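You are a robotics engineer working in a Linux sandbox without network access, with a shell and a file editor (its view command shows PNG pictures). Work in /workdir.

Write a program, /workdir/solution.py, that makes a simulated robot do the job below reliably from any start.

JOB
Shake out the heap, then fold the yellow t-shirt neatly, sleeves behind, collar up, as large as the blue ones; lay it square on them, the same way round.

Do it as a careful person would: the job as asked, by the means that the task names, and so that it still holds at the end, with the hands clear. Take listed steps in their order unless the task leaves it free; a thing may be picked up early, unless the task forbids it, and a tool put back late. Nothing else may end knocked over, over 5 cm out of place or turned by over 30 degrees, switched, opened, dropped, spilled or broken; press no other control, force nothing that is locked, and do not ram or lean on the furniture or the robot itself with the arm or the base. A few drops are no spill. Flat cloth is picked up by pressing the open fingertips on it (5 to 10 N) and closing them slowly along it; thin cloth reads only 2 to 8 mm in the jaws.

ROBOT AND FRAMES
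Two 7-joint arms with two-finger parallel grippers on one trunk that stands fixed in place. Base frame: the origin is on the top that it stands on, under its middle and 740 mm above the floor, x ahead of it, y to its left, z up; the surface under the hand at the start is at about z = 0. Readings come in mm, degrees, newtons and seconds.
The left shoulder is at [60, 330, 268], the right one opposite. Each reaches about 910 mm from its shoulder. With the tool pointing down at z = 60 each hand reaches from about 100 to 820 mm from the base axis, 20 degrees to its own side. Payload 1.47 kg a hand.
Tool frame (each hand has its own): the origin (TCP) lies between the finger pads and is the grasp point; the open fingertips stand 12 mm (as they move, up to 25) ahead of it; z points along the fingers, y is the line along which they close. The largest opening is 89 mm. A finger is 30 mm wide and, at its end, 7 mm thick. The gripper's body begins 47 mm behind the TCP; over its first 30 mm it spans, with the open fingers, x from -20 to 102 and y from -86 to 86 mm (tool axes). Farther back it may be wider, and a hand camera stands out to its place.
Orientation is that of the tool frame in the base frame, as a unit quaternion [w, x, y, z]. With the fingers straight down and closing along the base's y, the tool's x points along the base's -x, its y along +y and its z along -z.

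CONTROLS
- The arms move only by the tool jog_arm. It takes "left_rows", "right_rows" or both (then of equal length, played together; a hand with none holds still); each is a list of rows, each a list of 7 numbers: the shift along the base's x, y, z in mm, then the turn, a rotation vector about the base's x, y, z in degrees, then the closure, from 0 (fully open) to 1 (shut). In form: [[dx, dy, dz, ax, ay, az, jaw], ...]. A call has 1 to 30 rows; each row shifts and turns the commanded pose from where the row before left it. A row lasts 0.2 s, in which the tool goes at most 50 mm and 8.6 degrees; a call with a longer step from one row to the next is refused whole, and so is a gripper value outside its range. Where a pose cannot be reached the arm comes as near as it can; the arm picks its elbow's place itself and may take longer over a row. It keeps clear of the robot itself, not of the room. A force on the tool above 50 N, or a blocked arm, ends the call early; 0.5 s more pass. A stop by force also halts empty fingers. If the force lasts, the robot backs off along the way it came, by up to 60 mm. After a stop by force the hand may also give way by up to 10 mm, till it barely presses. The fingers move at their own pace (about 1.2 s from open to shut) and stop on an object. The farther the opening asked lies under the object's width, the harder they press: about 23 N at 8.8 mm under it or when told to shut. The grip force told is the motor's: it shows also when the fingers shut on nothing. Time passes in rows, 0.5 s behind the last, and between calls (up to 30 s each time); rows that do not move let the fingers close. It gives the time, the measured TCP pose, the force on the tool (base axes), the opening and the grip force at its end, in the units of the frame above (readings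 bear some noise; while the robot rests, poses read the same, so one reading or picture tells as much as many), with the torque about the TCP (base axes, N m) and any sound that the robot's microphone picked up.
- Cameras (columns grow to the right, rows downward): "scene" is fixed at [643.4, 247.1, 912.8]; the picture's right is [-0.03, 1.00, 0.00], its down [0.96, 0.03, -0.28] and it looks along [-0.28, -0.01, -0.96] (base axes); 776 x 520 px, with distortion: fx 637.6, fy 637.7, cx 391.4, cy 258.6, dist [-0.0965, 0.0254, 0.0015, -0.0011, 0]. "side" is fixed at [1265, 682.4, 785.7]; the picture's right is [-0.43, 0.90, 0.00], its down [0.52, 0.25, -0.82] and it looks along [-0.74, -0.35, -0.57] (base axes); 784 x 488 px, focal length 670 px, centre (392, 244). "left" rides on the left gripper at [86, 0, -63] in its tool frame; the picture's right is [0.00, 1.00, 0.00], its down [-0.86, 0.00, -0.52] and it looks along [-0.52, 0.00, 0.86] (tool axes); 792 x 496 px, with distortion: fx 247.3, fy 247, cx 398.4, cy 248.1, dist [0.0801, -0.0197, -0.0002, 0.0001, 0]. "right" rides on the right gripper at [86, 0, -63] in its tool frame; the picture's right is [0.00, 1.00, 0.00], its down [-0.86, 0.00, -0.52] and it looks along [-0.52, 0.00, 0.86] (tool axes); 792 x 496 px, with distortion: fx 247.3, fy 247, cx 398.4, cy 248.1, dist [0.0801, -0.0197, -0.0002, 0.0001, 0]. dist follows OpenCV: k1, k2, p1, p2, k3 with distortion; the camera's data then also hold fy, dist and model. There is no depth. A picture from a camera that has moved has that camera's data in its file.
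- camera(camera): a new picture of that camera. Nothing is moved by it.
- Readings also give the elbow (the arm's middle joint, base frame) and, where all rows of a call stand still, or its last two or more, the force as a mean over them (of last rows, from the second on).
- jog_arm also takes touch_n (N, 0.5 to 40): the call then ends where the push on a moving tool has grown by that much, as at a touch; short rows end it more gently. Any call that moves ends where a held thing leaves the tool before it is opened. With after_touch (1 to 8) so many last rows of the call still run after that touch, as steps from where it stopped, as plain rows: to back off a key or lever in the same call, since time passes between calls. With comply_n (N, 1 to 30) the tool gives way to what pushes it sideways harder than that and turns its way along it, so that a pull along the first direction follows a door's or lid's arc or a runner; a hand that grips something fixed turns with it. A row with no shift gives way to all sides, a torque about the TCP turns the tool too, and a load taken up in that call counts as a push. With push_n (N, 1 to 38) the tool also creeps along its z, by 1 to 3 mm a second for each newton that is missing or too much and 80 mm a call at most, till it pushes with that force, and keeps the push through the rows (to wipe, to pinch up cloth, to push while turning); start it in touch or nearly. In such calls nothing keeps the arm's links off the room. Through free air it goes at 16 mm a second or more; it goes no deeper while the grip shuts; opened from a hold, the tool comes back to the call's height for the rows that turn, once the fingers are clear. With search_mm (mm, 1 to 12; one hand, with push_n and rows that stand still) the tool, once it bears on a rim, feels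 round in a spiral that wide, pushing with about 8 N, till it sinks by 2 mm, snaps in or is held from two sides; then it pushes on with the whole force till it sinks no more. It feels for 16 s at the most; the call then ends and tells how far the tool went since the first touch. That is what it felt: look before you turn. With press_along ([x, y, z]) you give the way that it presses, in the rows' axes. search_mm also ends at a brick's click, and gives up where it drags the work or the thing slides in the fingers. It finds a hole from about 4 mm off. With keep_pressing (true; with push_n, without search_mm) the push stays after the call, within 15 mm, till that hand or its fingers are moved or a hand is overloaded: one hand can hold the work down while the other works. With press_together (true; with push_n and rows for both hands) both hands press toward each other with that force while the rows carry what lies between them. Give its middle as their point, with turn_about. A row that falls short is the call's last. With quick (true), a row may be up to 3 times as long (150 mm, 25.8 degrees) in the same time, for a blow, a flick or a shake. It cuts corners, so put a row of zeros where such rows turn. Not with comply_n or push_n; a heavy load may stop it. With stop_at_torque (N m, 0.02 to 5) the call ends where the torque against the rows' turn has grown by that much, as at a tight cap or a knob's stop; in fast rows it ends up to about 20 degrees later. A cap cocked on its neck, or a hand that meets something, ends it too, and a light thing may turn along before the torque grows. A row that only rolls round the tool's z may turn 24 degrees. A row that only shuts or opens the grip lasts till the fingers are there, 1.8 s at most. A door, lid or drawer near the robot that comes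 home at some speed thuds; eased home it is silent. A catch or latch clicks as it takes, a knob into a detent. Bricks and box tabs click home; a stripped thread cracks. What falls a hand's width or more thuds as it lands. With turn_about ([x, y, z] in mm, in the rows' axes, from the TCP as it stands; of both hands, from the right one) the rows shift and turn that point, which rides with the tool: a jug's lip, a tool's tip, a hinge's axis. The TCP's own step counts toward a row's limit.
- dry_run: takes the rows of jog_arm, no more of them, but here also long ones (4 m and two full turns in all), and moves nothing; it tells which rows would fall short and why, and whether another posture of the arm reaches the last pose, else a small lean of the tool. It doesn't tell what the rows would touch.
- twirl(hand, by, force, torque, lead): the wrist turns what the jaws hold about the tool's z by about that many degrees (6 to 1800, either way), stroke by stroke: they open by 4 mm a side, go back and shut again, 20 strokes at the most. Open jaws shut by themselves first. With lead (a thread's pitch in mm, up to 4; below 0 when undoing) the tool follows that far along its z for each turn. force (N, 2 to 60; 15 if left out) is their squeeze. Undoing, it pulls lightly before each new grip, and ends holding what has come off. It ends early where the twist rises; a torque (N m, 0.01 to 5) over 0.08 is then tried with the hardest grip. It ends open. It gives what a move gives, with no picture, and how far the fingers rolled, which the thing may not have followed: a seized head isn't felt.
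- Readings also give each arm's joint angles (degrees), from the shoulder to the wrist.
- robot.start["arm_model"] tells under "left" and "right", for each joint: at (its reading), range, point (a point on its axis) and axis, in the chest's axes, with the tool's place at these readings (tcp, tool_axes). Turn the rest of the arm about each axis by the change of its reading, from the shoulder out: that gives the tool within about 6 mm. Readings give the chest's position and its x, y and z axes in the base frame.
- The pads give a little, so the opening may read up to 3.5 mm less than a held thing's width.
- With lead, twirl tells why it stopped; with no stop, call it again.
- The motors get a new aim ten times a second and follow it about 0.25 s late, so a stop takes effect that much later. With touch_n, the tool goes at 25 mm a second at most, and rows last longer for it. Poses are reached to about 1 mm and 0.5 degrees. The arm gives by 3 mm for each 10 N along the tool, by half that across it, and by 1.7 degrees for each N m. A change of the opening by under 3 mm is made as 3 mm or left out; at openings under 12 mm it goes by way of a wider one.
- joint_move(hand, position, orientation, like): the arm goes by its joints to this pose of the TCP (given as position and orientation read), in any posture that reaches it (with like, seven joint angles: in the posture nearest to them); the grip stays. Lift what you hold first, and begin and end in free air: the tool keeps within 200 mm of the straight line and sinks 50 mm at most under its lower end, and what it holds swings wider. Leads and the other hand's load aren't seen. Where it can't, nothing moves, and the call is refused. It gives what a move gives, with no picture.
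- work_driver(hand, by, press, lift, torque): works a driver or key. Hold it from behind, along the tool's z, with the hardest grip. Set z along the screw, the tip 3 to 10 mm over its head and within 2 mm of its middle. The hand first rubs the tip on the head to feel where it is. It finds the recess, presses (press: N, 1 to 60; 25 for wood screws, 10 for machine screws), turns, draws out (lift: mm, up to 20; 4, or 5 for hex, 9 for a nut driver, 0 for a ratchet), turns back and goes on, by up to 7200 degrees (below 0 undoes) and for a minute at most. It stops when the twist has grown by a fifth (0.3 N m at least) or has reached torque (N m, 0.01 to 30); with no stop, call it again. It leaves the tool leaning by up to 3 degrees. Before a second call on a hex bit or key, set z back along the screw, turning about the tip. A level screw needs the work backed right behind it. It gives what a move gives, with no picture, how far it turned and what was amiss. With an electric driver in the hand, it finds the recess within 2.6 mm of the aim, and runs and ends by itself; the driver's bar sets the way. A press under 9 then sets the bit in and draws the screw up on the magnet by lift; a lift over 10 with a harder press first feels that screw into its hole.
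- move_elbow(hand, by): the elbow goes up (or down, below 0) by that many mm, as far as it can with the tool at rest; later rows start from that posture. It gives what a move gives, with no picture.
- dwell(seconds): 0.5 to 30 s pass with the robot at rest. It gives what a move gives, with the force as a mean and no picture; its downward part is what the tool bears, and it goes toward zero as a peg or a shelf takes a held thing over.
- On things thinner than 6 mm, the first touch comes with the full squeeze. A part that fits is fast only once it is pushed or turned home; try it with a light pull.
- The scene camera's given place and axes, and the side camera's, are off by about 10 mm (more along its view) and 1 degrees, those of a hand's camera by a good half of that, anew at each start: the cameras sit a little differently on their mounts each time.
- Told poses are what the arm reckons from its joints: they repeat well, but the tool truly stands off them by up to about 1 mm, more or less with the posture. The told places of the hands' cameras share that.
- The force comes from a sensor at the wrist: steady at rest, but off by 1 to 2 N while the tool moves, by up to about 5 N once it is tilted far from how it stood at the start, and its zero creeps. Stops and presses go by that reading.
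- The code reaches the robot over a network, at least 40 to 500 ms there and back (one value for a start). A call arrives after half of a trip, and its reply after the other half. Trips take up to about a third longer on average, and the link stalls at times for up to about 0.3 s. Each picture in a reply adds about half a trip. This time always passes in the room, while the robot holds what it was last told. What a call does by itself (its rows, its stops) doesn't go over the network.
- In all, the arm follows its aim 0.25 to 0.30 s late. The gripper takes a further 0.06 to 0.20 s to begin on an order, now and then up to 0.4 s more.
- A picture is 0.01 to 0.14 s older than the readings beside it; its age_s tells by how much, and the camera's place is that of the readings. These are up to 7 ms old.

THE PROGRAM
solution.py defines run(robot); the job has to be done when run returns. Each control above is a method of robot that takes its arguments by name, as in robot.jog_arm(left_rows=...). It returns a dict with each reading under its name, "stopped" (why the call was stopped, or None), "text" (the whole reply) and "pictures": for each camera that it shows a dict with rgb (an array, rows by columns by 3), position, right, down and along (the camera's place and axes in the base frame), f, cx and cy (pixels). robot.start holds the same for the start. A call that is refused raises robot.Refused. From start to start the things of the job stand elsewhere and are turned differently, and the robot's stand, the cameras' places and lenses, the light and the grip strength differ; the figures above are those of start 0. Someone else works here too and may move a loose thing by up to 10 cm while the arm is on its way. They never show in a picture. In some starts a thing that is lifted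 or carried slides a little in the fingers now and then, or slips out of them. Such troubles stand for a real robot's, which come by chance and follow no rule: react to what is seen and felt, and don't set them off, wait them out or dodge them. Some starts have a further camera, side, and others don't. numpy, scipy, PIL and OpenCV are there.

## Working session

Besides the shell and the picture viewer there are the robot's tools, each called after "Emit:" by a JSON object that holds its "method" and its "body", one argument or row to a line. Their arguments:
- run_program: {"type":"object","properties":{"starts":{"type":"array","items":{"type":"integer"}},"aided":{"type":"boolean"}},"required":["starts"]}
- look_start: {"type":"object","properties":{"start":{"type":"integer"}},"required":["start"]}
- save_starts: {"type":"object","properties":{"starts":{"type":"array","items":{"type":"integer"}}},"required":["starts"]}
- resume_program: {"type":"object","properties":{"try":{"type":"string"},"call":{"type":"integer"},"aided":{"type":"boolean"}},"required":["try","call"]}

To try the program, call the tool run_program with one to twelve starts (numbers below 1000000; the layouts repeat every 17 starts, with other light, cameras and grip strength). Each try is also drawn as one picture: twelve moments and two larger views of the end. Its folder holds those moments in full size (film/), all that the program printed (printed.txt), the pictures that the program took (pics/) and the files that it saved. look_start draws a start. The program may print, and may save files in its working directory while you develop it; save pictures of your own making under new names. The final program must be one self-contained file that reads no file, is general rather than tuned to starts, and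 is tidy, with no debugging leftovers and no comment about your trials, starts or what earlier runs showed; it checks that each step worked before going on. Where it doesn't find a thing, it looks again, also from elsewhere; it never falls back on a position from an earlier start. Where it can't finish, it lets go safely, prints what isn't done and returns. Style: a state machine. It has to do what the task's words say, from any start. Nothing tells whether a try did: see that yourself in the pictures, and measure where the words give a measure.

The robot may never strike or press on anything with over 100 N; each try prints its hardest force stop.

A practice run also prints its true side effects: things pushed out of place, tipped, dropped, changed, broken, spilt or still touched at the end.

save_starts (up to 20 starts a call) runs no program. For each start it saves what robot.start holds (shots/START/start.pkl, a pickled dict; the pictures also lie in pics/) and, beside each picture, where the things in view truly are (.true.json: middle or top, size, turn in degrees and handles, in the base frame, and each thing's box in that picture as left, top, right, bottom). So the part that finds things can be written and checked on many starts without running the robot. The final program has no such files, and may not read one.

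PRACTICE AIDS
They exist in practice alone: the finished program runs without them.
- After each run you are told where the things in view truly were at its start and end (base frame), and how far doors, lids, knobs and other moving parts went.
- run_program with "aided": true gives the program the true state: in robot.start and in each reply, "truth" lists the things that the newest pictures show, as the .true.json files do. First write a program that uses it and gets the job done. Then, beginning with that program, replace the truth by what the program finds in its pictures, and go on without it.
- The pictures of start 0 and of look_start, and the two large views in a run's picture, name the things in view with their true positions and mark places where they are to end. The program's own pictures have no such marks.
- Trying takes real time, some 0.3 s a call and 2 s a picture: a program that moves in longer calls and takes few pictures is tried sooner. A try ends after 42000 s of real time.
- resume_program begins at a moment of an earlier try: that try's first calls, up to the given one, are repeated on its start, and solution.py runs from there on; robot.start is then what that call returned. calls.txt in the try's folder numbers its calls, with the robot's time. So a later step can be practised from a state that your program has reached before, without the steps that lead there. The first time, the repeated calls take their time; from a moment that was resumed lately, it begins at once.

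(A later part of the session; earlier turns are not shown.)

Emit:
{"method": "run_program", "body": {
  "starts": [0,8,2,3,5,9],
  "aided": true
}}

```text
start 0: the program ran to its end; ended at 839 s after 396 calls; force stops 0; side effects: none; picture: runs/019_start0/film.png
truly, at the start (base frame, mm): yellow t-shirt middle [609.0, 422.0, 35.0], its own corners (two of the hem, then the upper outer ends) [[633.0, 345.0, 2.0], [585.0, 412.0, 1.0], [694.0, 474.0, 1.0], [562.0, 339.0, 3.0]], the middle of its top edge [623.0, 527.0, 2.0], 18% lying open; folded blue t-shirt middle [308.0, 45.0, 31.0], turned 34.0 degrees; folded blue t-shirt middle [311.0, 45.0, 10.0], turned 32.0 degrees
truly, at the end (base frame, mm): yellow t-shirt middle [300.0, 9.0, 58.0], its own corners (two of the hem, then the upper outer ends) [[220.0, 61.0, 43.0], [255.0, -64.0, 17.0], [394.0, 34.0, 46.0], [318.0, 3.0, 59.0]], the middle of its top edge [236.0, 131.0, 43.0], 29% lying open; folded blue t-shirt middle [308.0, 45.0, 31.0], turned 34.0 degrees; folded blue t-shirt middle [311.0, 45.0, 10.0], turned 32.0 degrees
 181] w88.3 f1 dq 6
377 camera left  | think 0.0 real 2/8320 t 807.6(+0.0) 
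  AIM left [-15.  -3.] 0s
378 camera right  | think 0.3 real 4/8324 t 807.6(+0.0) 
  AIM right [4.5 3. ] 0s
379 jog_arm 5  | think 0.3 real 22/8346 t 811.5(+3.9)  l[339, 158, 80] w42.4 f0 r[191, 94, 76] w41.6 f1
380 jog_arm 4 push | think 0.0 real 82/8428 t 813.8(+2.3)  l[336, 141, 75] w4.8 f2 r[208, 90, 72] w6.1 f5
  PINCH l w4.8 z51 r w6.1 z47 0s
381 camera left  | think 0.0 real 20/8448 t 813.8(+0.0) 
382 jog_arm 7  | think 0.0 real 95/8543 t 817.1(+3.3)  l[424, 5, 273] w4.8 f5 r[278, -72, 285] w5.6 f4
383 camera side  | think 0.0 real 12/8555 t 817.1(+0.0) 
384 jog_arm 9  | think 0.0 real 87/8642 t 820.6(+3.5)  l[343, 152, 86] w4.8 f3 r[190, 79, 84] w5.6 f3
385 camera side  | think 0.0 real 18/8660 t 820.6(+0.0) 
386 jog_arm 6  | think 0.0 real 97/8756 t 824.3(+3.7)  l[345, 181, 188] w88.8 f1 r[161, 84, 185] w88.8 f1
checking the folded shirt
387 joint_move left  | think 0.1 real 6/8763 t 826.7(+2.4)  l[231, 227, 127] w88.8 f1 r[161, 84, 185] w88.8 f1 dq 0
388 joint_move left  | think 0.0 real 8/8771 t 829.1(+2.4)  l[435, 174, 258] w88.8 f1 r[161, 84, 185] w88.8 f1 dq 3
389 joint_move right  | think 0.0 real 11/8782 t 833.0(+3.9)  l[435, 174, 257] w88.8 f1 r[322, 39, 267] w88.8 f1 dq 3
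390 camera right  | think 0.0 real 3/8785 t 833.0(+0.0) 
391 camera left  | think 0.0 real 3/8788 t 833.0(+0.0) 
392 camera scene  | think 0.0 real 3/8791 t 833.0(+0.0) 
393 joint_move right  | think 0.5 real 5/8797 t 836.9(+3.9)  l[435, 174, 257] w88.8 f1 r[360, -19, 230] w88.8 f1 dq 18
394 camera right  | think 0.0 real 2/8799 t 836.9(+0.0) 
395 camera left  | think 0.0 real 3/8802 t 836.9(+0.0) 
396 camera scene  | think 0.0 real 2/8804 t 836.9(+0.0) 
  TROUBLE 'the folded shirt is not neat: size'
  PACKET at [-19.9  -6.2] turn -7.1 size [271.  225.2] want [207.5 234. ] misfit 64 {'size': 3.34, 'sticking out': 1.34, 'corners': 1.07, 'collar': 0.43} own [294.   29.4] 114.6 pile [307.7  45.1] 121.7 clock 8776
    TRUE {'centre': [300.0, 9.0, 58.0], 'size': None, 'yaw': None, 'top_z': 104.0, 'neck': [236.0, 131.0, 43.0], 'corners': [[278.0, 174.0, 41.0], [167.0, 86.0, 65.0], [248.0, -96.0, 8.0], [454.0, 12.0, 38.0]]} BLUE [308.0, 45.0, 31.0] 124.0
shaking the shirt out
  HOLD one sure 0.49  spot [314, 546] 312 side 1 keep 0 lift 1 strain 0.8 cost 5 l[241, -112, 14]>[324, 535, 11] lean 14 2s
Not done: the yellow shirt does not lie folded on the pile. Stopped while shaking the shirt out: time cap.

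start 8: the program ran to its end; ended at 406 s after 188 calls; force stops 0; side effects: none; picture: runs/019_start8/film.png
truly, at the start (base frame, mm): yellow t-shirt middle [604.0, 390.0, 35.0], its own corners (two of the hem, then the upper outer ends) [[660.0, 332.0, 2.0], [588.0, 371.0, 1.0], [658.0, 475.0, 1.0], [599.0, 296.0, 3.0]], the middle of its top edge [570.0, 491.0, 2.0], 18% lying open; folded blue t-shirt middle [265.0, 39.0, 31.0], turned 65.0 degrees; folded blue t-shirt middle [262.0, 33.0, 10.0], turned 63.0 degrees
truly, at the end (base frame, mm): yellow t-shirt middle [552.0, 381.0, 4.0], its own corners (two of the hem, then the upper outer ends) [[284.0, 468.0, 10.0], [510.0, 660.0, 13.0], [779.0, 378.0, 17.0], [435.0, 161.0, 1.0]], the middle of its top edge [694.0, 213.0, 2.0], 93% lying open; folded blue t-shirt middle [265.0, 39.0, 31.0], turned 65.0 degrees; folded blue t-shirt middle [262.0, 33.0, 10.0], turned 63.0 degrees
ink 0.0 real 55/4044 t 371.2(+3.4)  l[516, 663, 138] w88.9 f1 r[282, 443, 144] w88.9 f1
seeing how the yellow shirt lies
168 joint_move left  | think 0.5 real 7/4052 t 373.8(+2.6)  l[450, 703, 221] w88.9 f1 r[282, 443, 144] w88.9 f1 dq 1
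169 joint_move left  | think 0.0 real 7/4059 t 376.4(+2.6)  l[229, 720, 199] w88.9 f4 r[282, 443, 144] w88.9 f1 dq 1
170 joint_move left  | think 0.0 real 6/4066 t 378.6(+2.2)  l[200, 558, 213] w88.9 f0 r[282, 443, 144] w88.9 f1 dq 0
171 joint_move left  | think 0.0 real 4/4070 t 380.1(+1.5)  l[353, 427, 359] w88.9 f2 r[282, 442, 144] w88.9 f1 dq 1
172 joint_move right  | think 0.0 real 5/4075 t 381.6(+1.5)  l[353, 427, 358] w88.9 f1 r[391, 366, 177] w88.9 f1 dq 0
173 joint_move right  | think 0.0 real 6/4081 t 383.8(+2.2)  l[353, 427, 358] w88.9 f1 r[446, 305, 410] w88.9 f1 dq 5
174 camera right  | think 0.0 real 2/4083 t 383.8(+0.0) 
175 camera left  | think 0.0 real 2/4086 t 383.8(+0.0) 
176 camera scene  | think 0.0 real 2/4088 t 383.8(+0.0) 
177 joint_move right  | think 0.8 real 15/4104 t 390.1(+6.3)  l[353, 427, 358] w88.9 f2 r[501, 253, 226] w88.9 f1 dq 0
178 joint_move left  | think 0.0 real 7/4111 t 392.5(+2.4)  l[428, 423, 191] w88.9 f1 r[501, 254, 226] w88.9 f1 dq 1
179 joint_move left  | think 0.0 real 5/4115 t 394.0(+1.5)  l[529, 506, 155] w88.9 f0 r[502, 253, 226] w88.9 f1 dq 1
180 joint_move left  | think 0.0 real 6/4122 t 396.3(+2.3)  l[660, 316, 207] w88.9 f1 r[502, 253, 226] w88.9 f1 dq 2
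181 camera left  | think 0.0 real 2/4124 t 396.3(+0.0) 
182 camera right  | think 0.0 real 2/4126 t 396.3(+0.0) 
183 camera scene  | think 0.0 real 2/4129 t 396.3(+0.0) 
  FACE contrast 0.008 [0. 2.] cross 136 call 183 frame [391.1 567.8] 311.3
184 joint_move right  | think 0.0 real 15/4143 t 402.6(+6.3)  l[661, 317, 207] w88.9 f1 r[272, 48, 267] w88.9 f1 dq 0
185 joint_move left  | think 0.0 real 5/4149 t 404.4(+1.8)  l[397, 178, 256] w88.9 f2 r[272, 48, 267] w88.9 f1 dq 2
186 camera right  | think 0.0 real 2/4151 t 404.4(+0.0) 
187 camera left  | think 0.0 real 2/4153 t 404.4(+0.0) 
188 camera scene  | think 0.0 real 2/4156 t 404.4(+0.0) 
  SEE 8 area 172032 open 1 flat 1 face 1 [ 0.7  0.8  0.9  0.1 -0.1] ([391, 568], 311) TRUE open 0.93 top 28.0 cross 136 clock 4127
  REHEARSE FAILED the arms cannot bring the folded shirt to the pile from there 23s
Not done: the yellow shirt does not lie folded on the pile. Stopped while seeing how the yellow shirt lies: the arms cannot bring the folded shirt to the pile from there.

start 2: the program ran to its end; ended at 778 s after 420 calls; force stops 0; side effects: none; picture: runs/019_start2/film.png
truly, at the start (base frame, mm): yellow t-shirt middle [259.0, -173.0, 35.0], its own corners (two of the hem, then the upper outer ends) [[189.0, -212.0, 2.0], [245.0, -152.0, 1.0], [328.0, -246.0, 1.0], [169.0, -144.0, 3.0]], the middle of its top edge [365.0, -165.0, 2.0], 18% lying open; comb set box middle [428.0, 11.0, 713.0], turned -45.0 degrees
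truly, at the end (base frame, mm): yellow t-shirt middle [-242.0, 76.0, 52.0], its own corners (two of the hem, then the upper outer ends) [[-191.0, 198.0, 32.0], [-126.0, 120.0, 51.0], [-237.0, 58.0, 47.0], [-248.0, 56.0, 49.0]], the middle of its top edge [-183.0, 173.0, 43.0], 29% lying open; folded blue t-shirt middle [-230.0, 54.0, 31.0], turned -30.0 degrees; folded blue t-shirt middle [-233.0, 75.0, 10.0], turned -36.0 degrees
dq 0
388 joint_move right  | think 0.0 real 5/7501 t 755.7(+1.9)  l[-342, 117, 172] w88.8 f1 r[-147, -217, 245] w88.8 f0 dq 1
389 joint_move right  | think 0.0 real 11/7512 t 759.6(+3.9)  l[-342, 118, 172] w88.8 f0 r[-213, -16, 181] w88.8 f0 dq 6
390 camera left  | think 0.0 real 2/7514 t 759.6(+0.0) 
  AIM left [3. 3.] 0s
391 camera right  | think 0.2 real 2/7517 t 759.6(+0.0) 
  AIM right [-3.  -1.5] 0s
392 jog_arm 5  | think 0.3 real 31/7548 t 762.1(+2.5)  l[-336, 118, 70] w42.2 f6 r[-219, -14, 80] w42.2 f1
393 jog_arm 4 push | think 0.0 real 103/7650 t 764.1(+2.0)  l[-320, 120, 72] w20.8 f10 r[-221, 2, 75] w5.9 f6
  PINCH l w20.8 z48 r w5.9 z51 0s
394 camera left  | think 0.0 real 7/7657 t 764.1(+0.0) 
395 jog_arm 3  | think 0.0 real 107/7764 t 765.9(+1.8)  l[-352, 72, 80] w7.6 f0 r[-229, -41, 81] w5.9 f0
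396 camera side  | think 0.0 real 10/7774 t 765.9(+0.0) 
397 jog_arm 6  | think 0.0 real 55/7829 t 768.0(+2.1)  l[-377, 70, 189] w77.5 f1 r[-225, -68, 187] w88.4 f0
checking the folded shirt
398 joint_move left  | think 0.2 real 5/7834 t 769.8(+1.8)  l[-332, 43, 268] w88.8 f0 r[-226, -68, 188] w88.4 f0 dq 5
399 joint_move right  | think 0.0 real 5/7839 t 771.5(+1.7)  l[-331, 43, 268] w88.8 f0 r[-101, -209, 189] w88.4 f0 dq 2
400 joint_move right  | think 0.0 real 6/7845 t 773.6(+2.1)  l[-331, 43, 268] w88.8 f0 r[141, -189, 204] w88.4 f0 dq 0
401 joint_move right  | think 0.0 real 4/7849 t 775.1(+1.5)  l[-331, 43, 268] w88.8 f0 r[273, 44, 276] w88.4 f0 dq 2
402 joint_move right  | think 0.0 real 6/7855 t 777.3(+2.2)  l[-331, 43, 268] w88.8 f0 r[-51, 147, 237] w88.4 f0 dq 2
403 camera left  | think 0.0 real 2/7856 t 777.3(+0.0) 
404 camera right  | think 0.0 real 2/7858 t 777.3(+0.0) 
405 camera scene  | think 0.0 real 2/7860 t 777.3(+0.0) 
  LENIENT the folded shirt is not neat: size
  PACKET at [-19.5  17.1] turn 2.0 size [244.1 229.6] want [211.  237.1] misfit 40 {'size': 1.74, 'sticking out': 1.0, 'corners': 0.91, 'collar': 0.44} own [-236.7   79.4] 56.0 pile [-231.    54.1] 54.0 clock 7832
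    TRUE {'centre': [-242.0, 76.0, 52.0], 'size': None, 'yaw': None, 'top_z': 76.0, 'neck': [-183.0, 173.0, 43.0], 'corners': [[-231.0, -61.0, 57.0], [-77.0, 107.0, 39.0], [-227.0, 236.0, 20.0], [-369.0, 92.0, 51.0]]} BLUE [-230.0, 54.0, 31.0] 60.0
bringing the folded shirt onto the pile
Not done: the yellow shirt does not lie folded on the pile. Stopped while bringing the folded shirt onto the pile: the arms cannot bring the folded shirt to the pile from there.

start 3: the program ran to its end; ended at 608 s after 314 calls; force stops 0; side effects: none; picture: runs/019_start3/film.png
truly, at the start (base frame, mm): yellow t-shirt middle [177.0, -116.0, 35.0], its own corners (two of the hem, then the upper outer ends) [[100.0, -139.0, 2.0], [167.0, -93.0, 1.0], [227.0, -203.0, 1.0], [95.0, -68.0, 3.0]], the middle of its top edge [282.0, -132.0, 2.0], 18% lying open
truly, at the end (base frame, mm): yellow t-shirt middle [-267.0, 220.0, 54.0], its own corners (two of the hem, then the upper outer ends) [[-205.0, 338.0, 49.0], [-154.0, 275.0, 56.0], [-267.0, 169.0, 50.0], [-314.0, 233.0, 51.0]], the middle of its top edge [-184.0, 293.0, 51.0], 26% lying open; folded blue t-shirt middle [-265.0, 224.0, 31.0], turned -44.0 degrees; folded blue t-shirt middle [-270.0, 225.0, 10.0], turned -46.0 degrees
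truly, parts that move: floor fan vanes turns from 0 (shut) to 180 (open) degrees: 0 at the start, 0 to 0 on the way, 0 at the end
al 2/5617 t 592.3(+0.0) 
301 camera scene  | think 0.0 real 2/5619 t 592.3(+0.0) 
  LENIENT the folded shirt is not neat: sticking out
  PACKET at [-11.6  35.6] turn -3.9 size [213.8 222.6] want [208.3 235.6] misfit 36 {'size': 0.69, 'sticking out': 1.54, 'corners': 0.45, 'collar': 0.62} own [-246.1  256.5] 38.9 pile [-264.3  223.7] 42.9 clock 5590
    TRUE {'centre': [-253.0, 248.0, 54.0], 'size': None, 'yaw': None, 'top_z': 78.0, 'neck': [-165.0, 311.0, 36.0], 'corners': [[-108.0, 235.0, 51.0], [-226.0, 390.0, 12.0], [-396.0, 257.0, 52.0], [-274.0, 105.0, 54.0]]} BLUE [-265.0, 224.0, 31.0] 46.0
bringing the folded shirt onto the pile
  TAKE 6 keys strain 0.1 cost 0 l[-323, 194, 50]>[-326, 167, 58] lean 6
302 joint_move left  | think 0.8 real 8/5628 t 596.0(+3.7)  l[-326, 192, 180] w88.7 f0 r[-92, 166, 256] w88.7 f0 dq 18
  GO_ON key 0 strain 0.1 (planned 0.1) dq {'l': [-18, 0, 18, 0, 1, 0, -1]} {'l': [138, -2, 22, 126, 2, 64, -72]}
303 camera left  | think 0.0 real 2/5629 t 596.0(+0.0) 
  AIM left [-1.5 -1.5] 0s
304 jog_arm 5  | think 0.3 real 23/5653 t 598.1(+2.1)  l[-327, 192, 76] w38.0 f1 r[-92, 166, 256] w88.7 f0
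305 jog_arm 4 push | think 0.0 real 76/5728 t 600.1(+2.0)  l[-315, 203, 71] w7.2 f7 r[-92, 165, 256] w88.7 f0
  PINCH l w7.2 z46 0s
306 camera left  | think 0.0 real 8/5736 t 600.1(+0.0) 
307 jog_arm 3  | think 0.0 real 56/5792 t 601.6(+1.5)  l[-332, 160, 79] w6.8 f0 r[-92, 165, 256] w88.7 f0
308 camera side  | think 0.0 real 6/5798 t 601.6(+0.0) 
309 jog_arm 6  | think 0.0 real 49/5847 t 603.7(+2.1)  l[-350, 144, 187] w77.5 f1 r[-92, 165, 256] w88.7 f0
checking the folded shirt
310 joint_move left  | think 0.0 real 6/5853 t 605.9(+2.2)  l[-292, 135, 252] w88.7 f1 r[-92, 165, 256] w88.7 f0 dq 15
311 joint_move right  | think 0.0 real 2/5855 t 606.9(+1.0)  l[-292, 135, 252] w88.7 f1 r[-92, 165, 256] w88.7 f0 dq 10
312 camera left  | think 0.0 real 2/5857 t 606.9(+0.0) 
313 camera right  | think 0.0 real 2/5859 t 606.9(+0.0) 
314 camera scene  | think 0.0 real 2/5861 t 606.9(+0.0) 
  PACKET at [-0.7 13.8] turn 4.0 size [200.9 232.5] want [208.3 235.6] misfit 19 {'size': 0.39, 'sticking out': 0.92, 'corners': 0.21, 'collar': 0.91} own [-254.7  233.6] 46.9 pile [-264.3  223.7] 42.9 clock 5832
    TRUE {'centre': [-267.0, 220.0, 54.0], 'size': None, 'yaw': None, 'top_z': 75.0, 'neck': [-184.0, 293.0, 51.0], 'corners': [[-280.0, 79.0, 48.0], [-113.0, 252.0, 36.0], [-252.0, 384.0, 37.0], [-405.0, 207.0, 54.0]]} BLUE [-265.0, 224.0, 31.0] 46.0
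done

start 5: the program ran to its end; ended at 2100 s after 1357 calls; force stops 0; side effects: none; picture: runs/019_start5/film.png
truly, at the start (base frame, mm): yellow t-shirt middle [188.0, -155.0, 35.0], its own corners (two of the hem, then the upper outer ends) [[129.0, -209.0, 2.0], [170.0, -138.0, 1.0], [272.0, -210.0, 1.0], [94.0, -148.0, 3.0]], the middle of its top edge [290.0, -123.0, 2.0], 18% lying open; floor fan vanes middle [780.0, -616.0, 250.0], turned to 0.0 degrees (shut 0.0, open 180.0)
truly, at the end (base frame, mm): yellow t-shirt middle [-166.0, 194.0, 49.0], its own corners (two of the hem, then the upper outer ends) [[-64.0, 237.0, 2.0], [-40.0, 155.0, 9.0], [-198.0, 127.0, 50.0], [-228.0, 247.0, 54.0]], the middle of its top edge [-60.0, 219.0, 12.0], 25% lying open; folded blue t-shirt middle [-237.0, 176.0, 31.0], turned -70.0 degrees; folded blue t-shirt middle [-244.0, 182.0, 10.0], turned -72.0 degrees
truly, parts that move: floor fan vanes turns from 0 (shut) to 180 (open) degrees: 0 at the start, 0 to 0 on the way, 0 at the end
: [[-45.0, 139.0, 23.0], [-71.0, 308.0, 3.0], [-279.0, 263.0, 73.0], [-228.0, 72.0, 48.0]]} BLUE [-237.0, 176.0, 31.0] 20.0
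bringing the folded shirt onto the pile
  TAKE 6 keys strain 0.1 cost 1 l[-329, 282, 17]>[-378, 255, 32] lean 7 r[-230, 81, 52]>[-304, 68, 60] lean 12
1216 joint_move left  | think 1.4 real 10/9442 t 2079.9(+4.9)  l[4, 160, 166] w88.7 f0 r[-184, -9, 259] w88.7 f1 dq 1
1217 joint_move left  | think 0.0 real 6/9449 t 2082.6(+2.7)  l[-332, 281, 147] w88.7 f0 r[-184, -9, 259] w88.7 f1 dq 5
1218 joint_move right  | think 0.0 real 4/9453 t 2084.3(+1.7)  l[-332, 281, 147] w88.7 f0 r[-209, -160, 146] w88.7 f1 dq 4
1219 joint_move right  | think 0.0 real 6/9459 t 2086.4(+2.1)  l[-332, 281, 147] w88.7 f0 r[-239, 82, 183] w88.7 f1 dq 5
1220 camera left  | think 0.0 real 1/9460 t 2086.4(+0.0) 
  AIM FAILED the shirt does not lie as it was seen 0s
  TROUBLE Trouble('the shirt does not lie as it was seen')
checking the folded shirt
1221 joint_move left  | think 0.6 real 8/9468 t 2089.4(+3.0)  l[-164, 331, 199] w88.7 f0 r[-239, 81, 183] w88.7 f1 dq 1
1222 joint_move left  | think 0.0 real 6/9474 t 2091.4(+2.0)  l[-81, 306, 141] w88.7 f0 r[-239, 81, 183] w88.7 f1 dq 2
1223 joint_move left  | think 0.0 real 5/9479 t 2093.3(+1.9)  l[139, 166, 129] w88.7 f0 r[-239, 81, 183] w88.7 f1 dq 2
1224 joint_move left  | think 0.0 real 6/9484 t 2095.7(+2.4)  l[45, 158, 270] w88.7 f0 r[-239, 81, 183] w88.7 f1 dq 0
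1225 joint_move right  | think 0.0 real 5/9489 t 2097.3(+1.6)  l[45, 158, 270] w88.7 f0 r[-297, -149, 189] w88.7 f1 dq 5
1226 joint_move right  | think 0.0 real 5/9494 t 2099.3(+2.0)  l[45, 158, 270] w88.7 f0 r[-184, -8, 259] w88.7 f0 dq 5
1227 camera left  | think 0.0 real 1/9496 t 2099.3(+0.0) 
1228 camera right  | think 0.0 real 1/9497 t 2099.3(+0.0) 
1229 camera scene  | think 0.0 real 2/9498 t 2099.3(+0.0) 
  LENIENT the folded shirt is not neat: sticking out
  PACKET at [-9.1 78. ] turn 4.6 size [239.4 206.8] want [201.3 225.2] misfit 78 {'size': 2.0, 'sticking out': 2.7, 'corners': 1.1, 'collar': 1.04} own [-166.1  203. ] 22.7 pile [-237.4  170. ] 18.1 clock 9472
    TRUE {'centre': [-166.0, 194.0, 49.0], 'size': None, 'yaw': None, 'top_z': 83.0, 'neck': [-60.0, 219.0, 12.0], 'corners': [[-45.0, 139.0, 23.0], [-71.0, 308.0, 3.0], [-279.0, 263.0, 73.0], [-228.0, 72.0, 48.0]]} BLUE [-237.0, 176.0, 31.0] 20.0
Not done: the yellow shirt does not lie folded on the pile. Stopped while bringing the folded shirt onto the pile: too many steps have failed.

start 9: the program ran to its end; ended at 659 s after 304 calls; force stops 0; side effects: child tee is still touched; picture: runs/019_start9/film.png
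truly, at the start (base frame, mm): yellow t-shirt middle [276.0, -337.0, 35.0], its own corners (two of the hem, then the upper outer ends) [[203.0, -369.0, 2.0], [264.0, -315.0, 1.0], [337.0, -417.0, 1.0], [189.0, -300.0, 3.0]], the middle of its top edge [383.0, -340.0, 2.0], 17% lying open
truly, at the end (base frame, mm): yellow t-shirt middle [-127.0, -80.0, 30.0], its own corners (two of the hem, then the upper outer ends) [[-55.0, -66.0, 35.0], [-13.0, -122.0, 20.0], [-88.0, -160.0, 2.0], [-155.0, -52.0, 7.0]], the middle of its top edge [-144.0, -105.0, 61.0], 20% lying open; folded blue t-shirt middle [-164.0, 121.0, 31.0], turned -29.0 degrees; folded blue t-shirt middle [-171.0, 127.0, 10.0], turned -31.0 degrees
ove left  | think 0.0 real 40/6904 t 631.4(+1.8)  l[54, 552, 207] w88.4 f0 r[259, -478, 207] w88.9 f1 dq 1
287 joint_move left  | think 0.0 real 41/6945 t 633.5(+2.1)  l[-7, 488, 128] w88.4 f0 r[258, -478, 207] w88.9 f1 dq 2
288 joint_move left  | think 0.0 real 79/7025 t 636.3(+2.8)  l[-126, 430, 297] w88.4 f1 r[258, -478, 207] w88.9 f0 dq 1
289 joint_move right  | think 0.0 real 134/7159 t 638.9(+2.6)  l[-125, 430, 297] w88.4 f1 r[356, -197, 259] w88.9 f1 dq 1
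REFUSED joint_move it found no way there; nothing moved
290 joint_move right  | think 0.0 real 80/7250 t 641.9(+3.0)  l[-125, 430, 297] w88.4 f1 r[238, 102, 320] w88.9 f1 dq 0
REFUSED joint_move it found no way there; nothing moved
291 joint_move right  | think 0.0 real 38/7301 t 643.9(+2.0)  l[-126, 430, 297] w88.4 f1 r[79, 210, 338] w88.9 f1 dq 6
292 joint_move right  | think 0.0 real 36/7336 t 645.4(+1.5)  l[-126, 430, 297] w88.4 f0 r[-120, 252, 350] w88.9 f1 dq 2
293 camera right  | think 0.0 real 13/7350 t 645.4(+0.0) 
294 camera left  | think 0.0 real 17/7366 t 645.4(+0.0) 
295 camera scene  | think 0.0 real 27/7393 t 645.4(+0.0) 
296 joint_move right  | think 0.7 real 89/7483 t 649.8(+4.4)  l[-125, 430, 297] w88.4 f0 r[115, 18, 433] w88.9 f1 dq 1
297 joint_move right  | think 0.0 real 71/7554 t 652.4(+2.6)  l[-125, 430, 297] w88.4 f0 r[80, -199, 236] w88.9 f1 dq 1
298 joint_move right  | think 0.0 real 49/7603 t 654.1(+1.7)  l[-125, 430, 297] w88.4 f0 r[-45, -154, 165] w88.9 f1 dq 1
299 joint_move right  | think 0.0 real 97/7700 t 657.3(+3.2)  l[-125, 430, 297] w88.4 f0 r[-162, -125, 222] w88.9 f1 dq 2
300 camera right  | think 0.0 real 12/7713 t 657.3(+0.0) 
301 camera left  | think 0.0 real 24/7737 t 657.3(+0.0) 
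302 camera scene  | think 0.0 real 19/7756 t 657.3(+0.0) 
  LENIENT the folded shirt is not neat: size
  PACKET at [ 143.8 -140.7] turn -30.9 size [188.3 181.5] want [210.9 235.9] misfit 166 {'size': 2.86, 'sticking out': 1.72, 'corners': 0.41, 'collar': 0.48} own [-120.4  -78.6] 28.1 pile [-171.   116.1] 58.9 clock 7735
    TRUE {'centre': [-127.0, -80.0, 30.0], 'size': None, 'yaw': None, 'top_z': 94.0, 'neck': [-144.0, -105.0, 61.0], 'corners': [[7.0, -148.0, 17.0], [-95.0, 12.0, 43.0], [-245.0, -53.0, 8.0], [-159.0, -186.0, 10.0]]} BLUE [-164.0, 121.0, 31.0] 61.0
bringing the folded shirt onto the pile
Not done: the yellow shirt does not lie folded on the pile. Stopped while bringing the folded shirt onto the pile: the arms cannot bring the folded shirt to the pile from there.
```

```bash
cd /workdir; tail -2 /tmp/t2.log; for s in 0 3; do echo "=== $s"; dev/pr.sh 019_start$s 330 | grep -v "AIM\|^seeing\|^shaking\|^checking\|^folding\|^bringing"; done
```

```text
111376 7000 (1.5477, [0.9039999842643738, 0.9179999828338623, 0.8610000014305115])
end 111376 (1.5477, [0.9039999842643738, 0.9179999828338623, 0.8610000014305115])
=== 0
clock 11:03:40
room 46.0 1021 423
finding the pile of blue shirts
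  PILE [308.1  46.3   0. ] 121.7 [202.5 223. ] BLUE [308.0, 45.0, 31.0] 124.0
  SEE 1 area 33252 open 0 flat 0 face 0 [] None TRUE open 0.18 top 129.0 cross 8 clock 110
  REHEARSE FAILED the arms cannot fold the shirt in half where it lies 4s
  REHEARSE [274, 418] 336 folding -3.3 5s
  HOLD one sure 0.06  spot [314, 546] 312 side 1 keep 0 lift 1 strain 0.2 cost 4 l[682, 477, 7]>[324, 535, 12] lean 6 3s
  PINCH l w7.2 z12 0s
  SEE 2 area 58864 open 0 flat 0 face 0 [] None TRUE open 0.33 top 50.0 cross -9 clock 680
  HOLD one sure 0.92  spot [294, 524] 312 side 1 keep 0 lift 1 strain 0.3 cost 4 l[575, 323, 7]>[304, 513, 13] lean 6 2s
  PINCH l w6.1 z3 0s
  SEE 3 area 65828 open 0 flat 0 face 0 [] None TRUE open 0.37 top 53.0 cross 3 clock 1050
  HOLD HS sure 0.65  spot [317, 419] 336 side -1 keep 0 lift 1 strain 0.4 cost 4 l[308, 526, 10]>[424, 623, 12] lean 14 r[581, 137, 7]>[237, 202, 10] lean 6 4s
  PINCH l w3.2 z6 r w8.8 z5 0s
  STRETCH span 490 0s
  SEE 4 area 88896 open 0 flat 0 face 0 [] None TRUE open 0.49 top 32.0 cross 39 clock 1752
  HOLD HH sure 0.83  spot [274, 418] 348 side -1 keep 0 lift 1 strain 0.4 cost 4 l[541, 313, 7]>[322, 569, 11] lean 6 r[232, 189, 8]>[256, 261, 10] lean 7 6s
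  PINCH l w4.8 z3 r w5.1 z4 0s
  STRETCH span 339 0s
  SEE 5 area 114068 open 0 flat 0 face 0 [] None TRUE open 0.63 top 36.0 cross -62 clock 2391
  HOLD SS sure 0.68  spot [295, 439] 336 side -1 keep 0 lift 1 strain 0.3 cost 3 l[655, 446, 7]>[402, 643, 10] lean 6 r[256, 244, 7]>[215, 223, 10] lean 6 5s
  PINCH l w4.5 z3 r w4.5 z4 0s
  STRETCH span 479 0s
  SEE 6 area 128656 open 0 flat 0 face 0 [6.6 0.1 0.1 0.2 2.3] ([589, 295], 154) TRUE open 0.7 top 30.0 cross 64 clock 2969
  HOLD HH sure 0.98  spot [274, 418] 348 side -1 keep 0 lift 1 strain 0.7 cost 4 l[637, 442, 7]>[322, 569, 9] lean 6 r[493, 164, 7]>[256, 261, 9] lean 6 3s
  PINCH l w3.5 z3 r w4.5 z2 0s
  STRETCH span 296 0s
  FACE contrast 0.093 [ 8. -6.] cross -116 call 147 frame [261.1 424.1] -10.2
  SEE 7 area 168812 open 1 flat 1 face -1 [0.6 0.7 0.5 0.4 0.1] ([261, 424], 350) TRUE open 0.93 top 25.0 cross -116 clock 3491
  HOLD swap sure 1.00  spot [426, 230] 36 side -1 keep 1 lift 1 strain 0.4 cost 6 l[298, 563, 6]>[346, 366, 15] lean 13 r[248, 286, 4]>[531, 111, 9] lean 6 4s
  PINCH l w3.2 z4 r w4.0 z1 0s
  STRETCH span 301 0s
  SEE 8 area 105744 open 0 flat 0 face 0 [] None TRUE open 0.57 top 48.0 cross -66 clock 3993
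  HOLD HH sure 1.00  spot [274, 418] 336 side -1 keep -1 lift 0.87 strain 0.2 cost 7 l[516, 116, 5]>[352, 556, 12] lean 8 r[327, 341, 6]>[224, 268, 12] lean 11 4s
  PINCH l w4.5 z3 r w2.9 z3 0s
  STRETCH span 310 0s
  FACE contrast 0.026 [-6.  0.] cross 135 call 199 frame [267.  438.1] 334.6
  SEE 9 area 176128 open 1 flat 1 face 1 [ 0.6  0.6  0.5  0.4 -0.3] ([267, 438], 335) TRUE open 0.96 top 27.0 cross 135 clock 4593
  REHEARSE [267, 438] 334 folding 5.3 4s
  FOLDS {1: 104} FOLD_SIDE [267, 438] 334.6 TRUE open 0.96 top 27.0 cross 135
  TAKE 10 keys strain 0.9 cost 10 l[207, 293, 9]>[251, 385, 17] lean 22 r[484, 60, 4]>[605, 316, 18] lean 6
  PINCH l w2.9 z7 r w3.2 z2 0s
  FOLDS {1: 94, -1: 113} FOLD_SIDE [266, 444] 335.3 TRUE open 0.71 top 27.0 cross 81
    profile 1 101 101 101 102 101 99 98 96 96 94 94 92 92 92 93 93 92 92
  TAKE 10 keys strain 0.3 cost 2 l[333, 560, 5]>[318, 528, 17] lean 9
  PINCH l w2.9 z5 0s
  FOLDS {1: 93, -1: 113} FOLD_SIDE [260, 438] 336.5 TRUE open 0.69 top 27.0 cross 67
    profile 1 93 95 95 97 96 95 95 94 92 93 92 92 90 91 93 93 94 94
    profile -1 124 140 147 149 156 161 165 168 170 172 174 176 205 210 218 224 223 185
  TAKE 10 keys strain 0.0 cost 0 l[695, 480, 4]>[619, 306, 25] lean 6
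  PINCH l w4.5 z4 0s
  FOLDS {1: 93, -1: 113} FOLD_SIDE [258, 437] 336.5 TRUE open 0.53 top 38.0 cross 59
    profile 1 93 94 95 95 95 95 94 93 93 91 91 90 90 91 91 93 92 92
    profile -1 117 117 113 110 109 109 108 106 105 103 102 101 101 100 100 99 99 97
  TAKE 10 keys strain 0.4 cost 2 l[328, 527, 6]>[319, 508, 19] lean 12
  PINCH l w5.1 z6 0s
  FOLDS {1: 92, -1: 101} FOLD_HALF [258, 437] 336.7 TRUE open 0.52 top 40.0 cross 43
    profile 1 92 93 94 95 95 93 93 92 92 91 91 90 89 90 92 94 92 93
    profile -1 89 94 97 99 103 106 106 105 105 104 104 103 103 102 101 100 98 96
  TAKE 10 keys strain 0.2 cost 2 l[704, 334, 10]>[299, 499, 29] lean 14 r[645, 188, 13]>[239, 366, 27] lean 26
  PINCH l w3.5 z6 r w3.2 z8 0s
  PACKET at [218.  285.3] turn 37.3 size [203.6 231. ] want [207.5 234. ] misfit 322 {'size': 0.2, 'sticking out': 0.27, 'corners': 0.25, 'collar': 0.36} own [343.3 403. ] 159.0 pile [307.8  45.7] 121.7 clock 6173
    TRUE {'centre': [354.0, 401.0, 14.0], 'size': None, 'yaw': None, 'top_z': 40.0, 'neck': [252.0, 428.0, 11.0], 'corners': [[480.0, 453.0, 31.0], [267.0, 539.0, 9.0], [199.0, 357.0, 11.0], [417.0, 273.0, 9.0]]} BLUE [308.0, 45.0, 31.0] 124.0
  TAKE 12 keys strain 0.4 cost 3 l[285, 521, 14]>[329, 158, 65] lean 20 r[219, 365, 13]>[202, 87, 59] lean 17
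  PINCH l w1.9 z11 r w3.5 z8 0s
  TROUBLE Trouble('the jaws have not caught the cloth')
  PACKET at [222.9 278.9] turn 39.6 size [198.2 225.4] want [207.5 234. ] misfit 312 {'size': 0.49, 'sticking out': 0.2, 'corners': 0.51, 'collar': 0.39} own [349.9 400.7] 161.6 pile [308.7  46.1] 122.0 clock 6458
    TRUE {'centre': [358.0, 399.0, 14.0], 'size': None, 'yaw': None, 'top_z': 40.0, 'neck': [255.0, 426.0, 10.0], 'corners': [[484.0, 452.0, 29.0], [271.0, 523.0, 11.0], [214.0, 362.0, 4.0], [419.0, 272.0, 9.0]]} BLUE [308.0, 45.0, 31.0] 124.0
  TAKE 12 keys strain 0.4 cost 3 l[286, 505, 14]>[322, 150, 65] lean 22 r[244, 356, 13]>[215, 76, 60] lean 19
  PINCH l w3.2 z12 r w3.5 z12 0s
  LENIENT the folded shirt is not neat: size
  PACKET at [-22.1 -21.4] turn 0.7 size [218.8 211.6] want [207.5 234. ] misfit 31 {'size': 1.18, 'sticking out': 0.54, 'corners': 0.45, 'collar': 0.84} own [300.1  15.2] 122.3 pile [307.7  45.1] 121.7 clock 7163
    TRUE {'centre': [309.0, 16.0, 57.0], 'size': None, 'yaw': None, 'top_z': 81.0, 'neck': [249.0, 104.0, 47.0], 'corners': [[310.0, 167.0, 52.0], [187.0, 51.0, 61.0], [279.0, -119.0, 50.0], [440.0, -11.0, 62.0]]} BLUE [308.0, 45.0, 31.0] 124.0
  TAKE 12 keys strain 0.4 cost 2 l[322, 142, 54]>[328, 155, 65] lean 17 r[185, 47, 44]>[209, 74, 59] lean 6
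  PINCH l w18.4 z52 r w5.1 z49 0s
  LENIENT the folded shirt is not neat: size
  PACKET at [-2.8 -2.2] turn -1.5 size [236.8 220.5] want [207.5 234. ] misfit 20 {'size': 1.54, 'sticking out': 0.75, 'corners': 0.74, 'collar': 0.4} own [306.5  41.8] 120.2 pile [307.7  45.1] 121.7 clock 7806
    TRUE {'centre': [310.0, 34.0, 57.0], 'size': None, 'yaw': None, 'top_z': 82.0, 'neck': [252.0, 132.0, 46.0], 'corners': [[331.0, 179.0, 67.0], [183.0, 94.0, 70.0], [276.0, -99.0, 64.0], [443.0, 1.0, 52.0]]} BLUE [308.0, 45.0, 31.0] 124.0
  TAKE 12 keys strain 0.4 cost 2 l[336, 164, 54]>[330, 152, 64] lean 17 r[191, 79, 51]>[208, 75, 59] lean 7
  PINCH l w6.1 z52 r w5.1 z49 0s
  LENIENT the folded shirt is not neat: size
  PACKET at [ 5.9 -0. ] turn -4.1 size [247.1 221. ] want [207.5 234. ] misfit 33 {'size': 2.08, 'sticking out': 0.76, 'corners': 0.79, 'collar': 0.59} own [312.7  48.2] 117.5 pile [307.7  45.1] 121.7 clock 8260
    TRUE {'centre': [311.0, 34.0, 56.0], 'size': None, 'yaw': None, 'top_z': 90.0, 'neck': [250.0, 140.0, 43.0], 'corners': [[330.0, 174.0, 54.0], [180.0, 95.0, 65.0], [272.0, -88.0, 68.0], [449.0, 5.0, 48.0]]} BLUE [308.0, 45.0, 31.0] 124.0
  TAKE 12 keys strain 0.4 cost 1 l[347, 160, 54]>[330, 143, 64] lean 17 r[189, 93, 50]>[197, 77, 58] lean 6
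  PINCH l w4.8 z51 r w6.1 z47 0s
  TROUBLE 'the folded shirt is not neat: size'
  PACKET at [-19.9  -6.2] turn -7.1 size [271.  225.2] want [207.5 234. ] misfit 64 {'size': 3.34, 'sticking out': 1.34, 'corners': 1.07, 'collar': 0.43} own [294.   29.4] 114.6 pile [307.7  45.1] 121.7 clock 8776
    TRUE {'centre': [300.0, 9.0, 58.0], 'size': None, 'yaw': None, 'top_z': 104.0, 'neck': [236.0, 131.0, 43.0], 'corners': [[278.0, 174.0, 41.0], [167.0, 86.0, 65.0], [248.0, -96.0, 8.0], [454.0, 12.0, 38.0]]} BLUE [308.0, 45.0, 31.0] 124.0
  HOLD one sure 0.49  spot [314, 546] 312 side 1 keep 0 lift 1 strain 0.8 cost 5 l[241, -112, 14]>[324, 535, 11] lean 14 2s
Not done: the yellow shirt does not lie folded on the pile. Stopped while shaking the shirt out: time cap.
=== 3
clock 11:03:39
room -46.0 523 549
finding the pile of blue shirts
  PILE [-261.6  229.9    0. ] 41.5 [203.3 224.6] BLUE [-262.0, 231.0, 31.0] 44.0
  SEE 1 area 32500 open 0 flat 0 face 0 [] None TRUE open 0.18 top 129.0 cross 8 clock 140
  REHEARSE [554, 44] 216 folding -5.3 22s
  HOLD one sure 0.03  spot [616, -21] 192 side 1 keep 0 lift 1 strain 0.1 cost 2 r[270, -109, 8]>[602, -24, 8] lean 9 1s
  PINCH r w8.0 z5 0s
  SEE 2 area 46476 open 0 flat 0 face 0 [] None TRUE open 0.26 top 65.0 cross 4 clock 746
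  HOLD one sure 0.28  spot [616, -21] 192 side 1 keep 0 lift 1 strain 0.5 cost 2 r[255, -88, 12]>[602, -24, 9] lean 22 3s
  PINCH r w6.1 z10 0s
  SEE 3 area 65400 open 0 flat 0 face 0 [] None TRUE open 0.37 top 53.0 cross 42 clock 1055
  HOLD one sure 0.39  spot [616, -21] 192 side 1 keep 0 lift 1 strain 0.1 cost 1 r[217, -6, 7]>[602, -24, 9] lean 6 2s
  PINCH r w4.8 z5 0s
  SEE 4 area 68968 open 0 flat 0 face 0 [] None TRUE open 0.38 top 38.0 cross -5 clock 1480
  HOLD HS sure 0.25  spot [470, 130] 240 side 1 keep 0 lift 1 strain 3.0 cost 11 l[187, -93, 7]>[264, 232, 14] lean 6 r[626, -15, 10]>[662, 2, 17] lean 14 5s
  PINCH l w6.5 z6 r w3.6 z7 0s
  STRETCH span 439 0s
  SEE 5 area 72124 open 0 flat 0 face 0 [] None TRUE open 0.4 top 40.0 cross 7 clock 2039
  HOLD one sure 0.59  spot [428, 131] 252 side 1 keep 0 lift 1 strain 0.1 cost 1 r[238, 200, 7]>[423, 117, 9] lean 6 3s
  PINCH r w6.5 z4 0s
  SEE 6 area 80208 open 0 flat 0 face 0 [] None TRUE open 0.44 top 42.0 cross 29 clock 2482
  HOLD AA sure 0.13  spot [512, 87] 228 side 1 keep 0 lift 1 strain 0.3 cost 7 l[456, -57, 9]>[391, 176, 11] lean 11 r[338, -238, 10]>[614, -24, 11] lean 16 7s
  PINCH l w26.4 z6 r w3.2 z7 0s
  GO_ON key 4 strain 10.1 (planned 0.5) dq {'l': [9, 6, -3, 1, -7, -7, 2], 'r': [3, 0, -1, 0, -1, 0, 2]} {'l': [8, -33, 51, 114, 66, 64, 156], 'r': [19, -52, -9, 120, -8, 107, -98]}
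  GO_ON key 5 strain 12.2 (planned 10.1) dq {'l': [-3, 2, 3, 1, 4, -9, -4], 'r': [0, -4, 0, 1, 7, 4, 2]} {'l': [10, -36, 48, 116, 68, 65, 157], 'r': [19, -50, -11, 119, -9, 106, -99]}
  STRETCH span 226 0s
  FACE contrast 0.005 [-2.  4.] cross 151 call 150 frame [ 215.2 -238.4] 49.9
  SEE 7 area 159220 open 1 flat 0 face 1 [0.5 0.2 1.5 0.1 0.6] ([215, -238], 50) TRUE open 0.86 top 33.0 cross 151 clock 3002
  HOLD swap sure 1.00 straight spot [342, 48] 252 side 1 keep -1 lift 1 strain 0.3 cost 5 l[101, -127, 3]>[197, 79, 15] lean 6 r[342, -328, 9]>[477, -12, 10] lean 21 11s
  PINCH l w2.9 z2 r w2.9 z6 0s
  SEE 8 area 107972 open 0 flat 0 face 0 [] None TRUE open 0.59 top 48.0 cross -66 clock 3380
  HOLD HH sure 1.00  spot [554, 44] 216 side 1 keep 1 lift 1 strain 1.5 cost 12 l[481, 3, 4]>[449, 163, 11] lean 6 r[195, 95, 5]>[634, -92, 11] lean 8 5s
  PINCH l w4.0 z2 r w3.6 z3 0s
  STRETCH span 322 0s
  FACE contrast 0.040 [2. 8.] cross 152 call 196 frame [555.   52.5] 214.3
  SEE 9 area 173952 open 1 flat 1 face 1 [ 0.6  0.6  0.8  0.  -0.2] ([555, 53], 214) TRUE open 0.95 top 21.0 cross 152 clock 3934
  REHEARSE [555, 53] 214 folding -5.3 8s
  FOLDS {1: 104} FOLD_SIDE [555, 53] 214.3 TRUE open 0.95 top 21.0 cross 152
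  TAKE 10 keys strain 2.0 cost 5 l[459, 185, 6]>[524, 91, 13] lean 10 r[123, 7, 9]>[235, -156, 19] lean 22
  PINCH l w2.5 z3 r w4.8 z8 0s
  FOLDS {1: 101, -1: 107} FOLD_SIDE [559, 53] 214.7 TRUE open 0.72 top 32.0 cross 93
    profile 1 102 103 103 103 102 101 101 103 103 103 100 100 98 99 99 100 100 98
  TAKE 10 keys strain 0.0 cost 3 l[636, -83, 6]>[584, -8, 14] lean 12 r[351, -332, 8]>[252, -189, 31] lean 19
  PINCH l w3.2 z4 r w4.4 z7 0s
  FOLDS {1: 100, -1: 97} FOLD_HALF [562, 54] 215.4 TRUE open 0.52 top 39.0 cross 42
    profile 1 99 101 101 100 101 102 103 101 101 100 100 99 98 100 100 100 100 99
    profile -1 100 100 102 102 104 102 102 100 98 98 97 95 95 93 93 91 89 88
  TAKE 10 keys strain 1.0 cost 7 l[142, -142, 7]>[513, 105, 30] lean 7 r[235, -270, 14]>[592, -18, 28] lean 30
  PINCH l w3.2 z4 r w3.6 z12 0s
  PACKET at [668.4 405.6] turn -2.8 size [204.5 228.1] want [208.3 235.6] misfit 672 {'size': 0.4, 'sticking out': 0.38, 'corners': 0.26, 'collar': 0.34} own [485.   -2.1] 38.7 pile [-261.6  229.8] 41.5 clock 4846
    TRUE {'centre': [479.0, -10.0, 15.0], 'size': None, 'yaw': None, 'top_z': 39.0, 'neck': [562.0, 54.0, 6.0], 'corners': [[640.0, -4.0, 7.0], [514.0, 152.0, 12.0], [334.0, -1.0, 13.0], [458.0, -150.0, 6.0]]} BLUE [-262.0, 231.0, 31.0] 44.0
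  TAKE 14 keys strain 1.5 cost 12 l[513, 133, 15]>[-211, 376, 38] lean 28 r[615, 0, 13]>[-119, 266, 40] lean 19
  PINCH l w4.4 z14 r w5.5 z9 0s
  LENIENT the folded shirt is not neat: sticking out
  PACKET at [-11.1  34.8] turn -5.1 size [212.4 221.6] want [208.3 235.6] misfit 37 {'size': 0.74, 'sticking out': 1.63, 'corners': 0.39, 'collar': 0.67} own [-246.8  255.4] 38.1 pile [-264.6  223.6] 43.1 clock 5541
    TRUE {'centre': [-253.0, 248.0, 54.0], 'size': None, 'yaw': None, 'top_z': 78.0, 'neck': [-165.0, 311.0, 36.0], 'corners': [[-108.0, 235.0, 51.0], [-226.0, 390.0, 12.0], [-396.0, 257.0, 52.0], [-274.0, 105.0, 54.0]]} BLUE [-265.0, 224.0, 31.0] 46.0
  TAKE 12 keys strain 0.4 cost 3 l[-225, 375, 34]>[-254, 328, 64] lean 17 r[-114, 240, 39]>[-148, 221, 59] lean 6
  TROUBLE Trouble('there is no free way for the arms')
  LENIENT the folded shirt is not neat: sticking out
  PACKET at [-11.6  35.6] turn -3.9 size [213.8 222.6] want [208.3 235.6] misfit 36 {'size': 0.69, 'sticking out': 1.54, 'corners': 0.45, 'collar': 0.62} own [-246.1  256.5] 38.9 pile [-264.3  223.7] 42.9 clock 5590
    TRUE {'centre': [-253.0, 248.0, 54.0], 'size': None, 'yaw': None, 'top_z': 78.0, 'neck': [-165.0, 311.0, 36.0], 'corners': [[-108.0, 235.0, 51.0], [-226.0, 390.0, 12.0], [-396.0, 257.0, 52.0], [-274.0, 105.0, 54.0]]} BLUE [-265.0, 224.0, 31.0] 46.0
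  TAKE 6 keys strain 0.1 cost 0 l[-323, 194, 50]>[-326, 167, 58] lean 6
  GO_ON key 0 strain 0.1 (planned 0.1) dq {'l': [-18, 0, 18, 0, 1, 0, -1]} {'l': [138, -2, 22, 126, 2, 64, -72]}
  PINCH l w7.2 z46 0s
  PACKET at [-0.7 13.8] turn 4.0 size [200.9 232.5] want [208.3 235.6] misfit 19 {'size': 0.39, 'sticking out': 0.92, 'corners': 0.21, 'collar': 0.91} own [-254.7  233.6] 46.9 pile [-264.3  223.7] 42.9 clock 5832
    TRUE {'centre': [-267.0, 220.0, 54.0], 'size': None, 'yaw': None, 'top_z': 75.0, 'neck': [-184.0, 293.0, 51.0], 'corners': [[-280.0, 79.0, 48.0], [-113.0, 252.0, 36.0], [-252.0, 384.0, 37.0], [-405.0, 207.0, 54.0]]} BLUE [-265.0, 224.0, 31.0] 46.0
done
```

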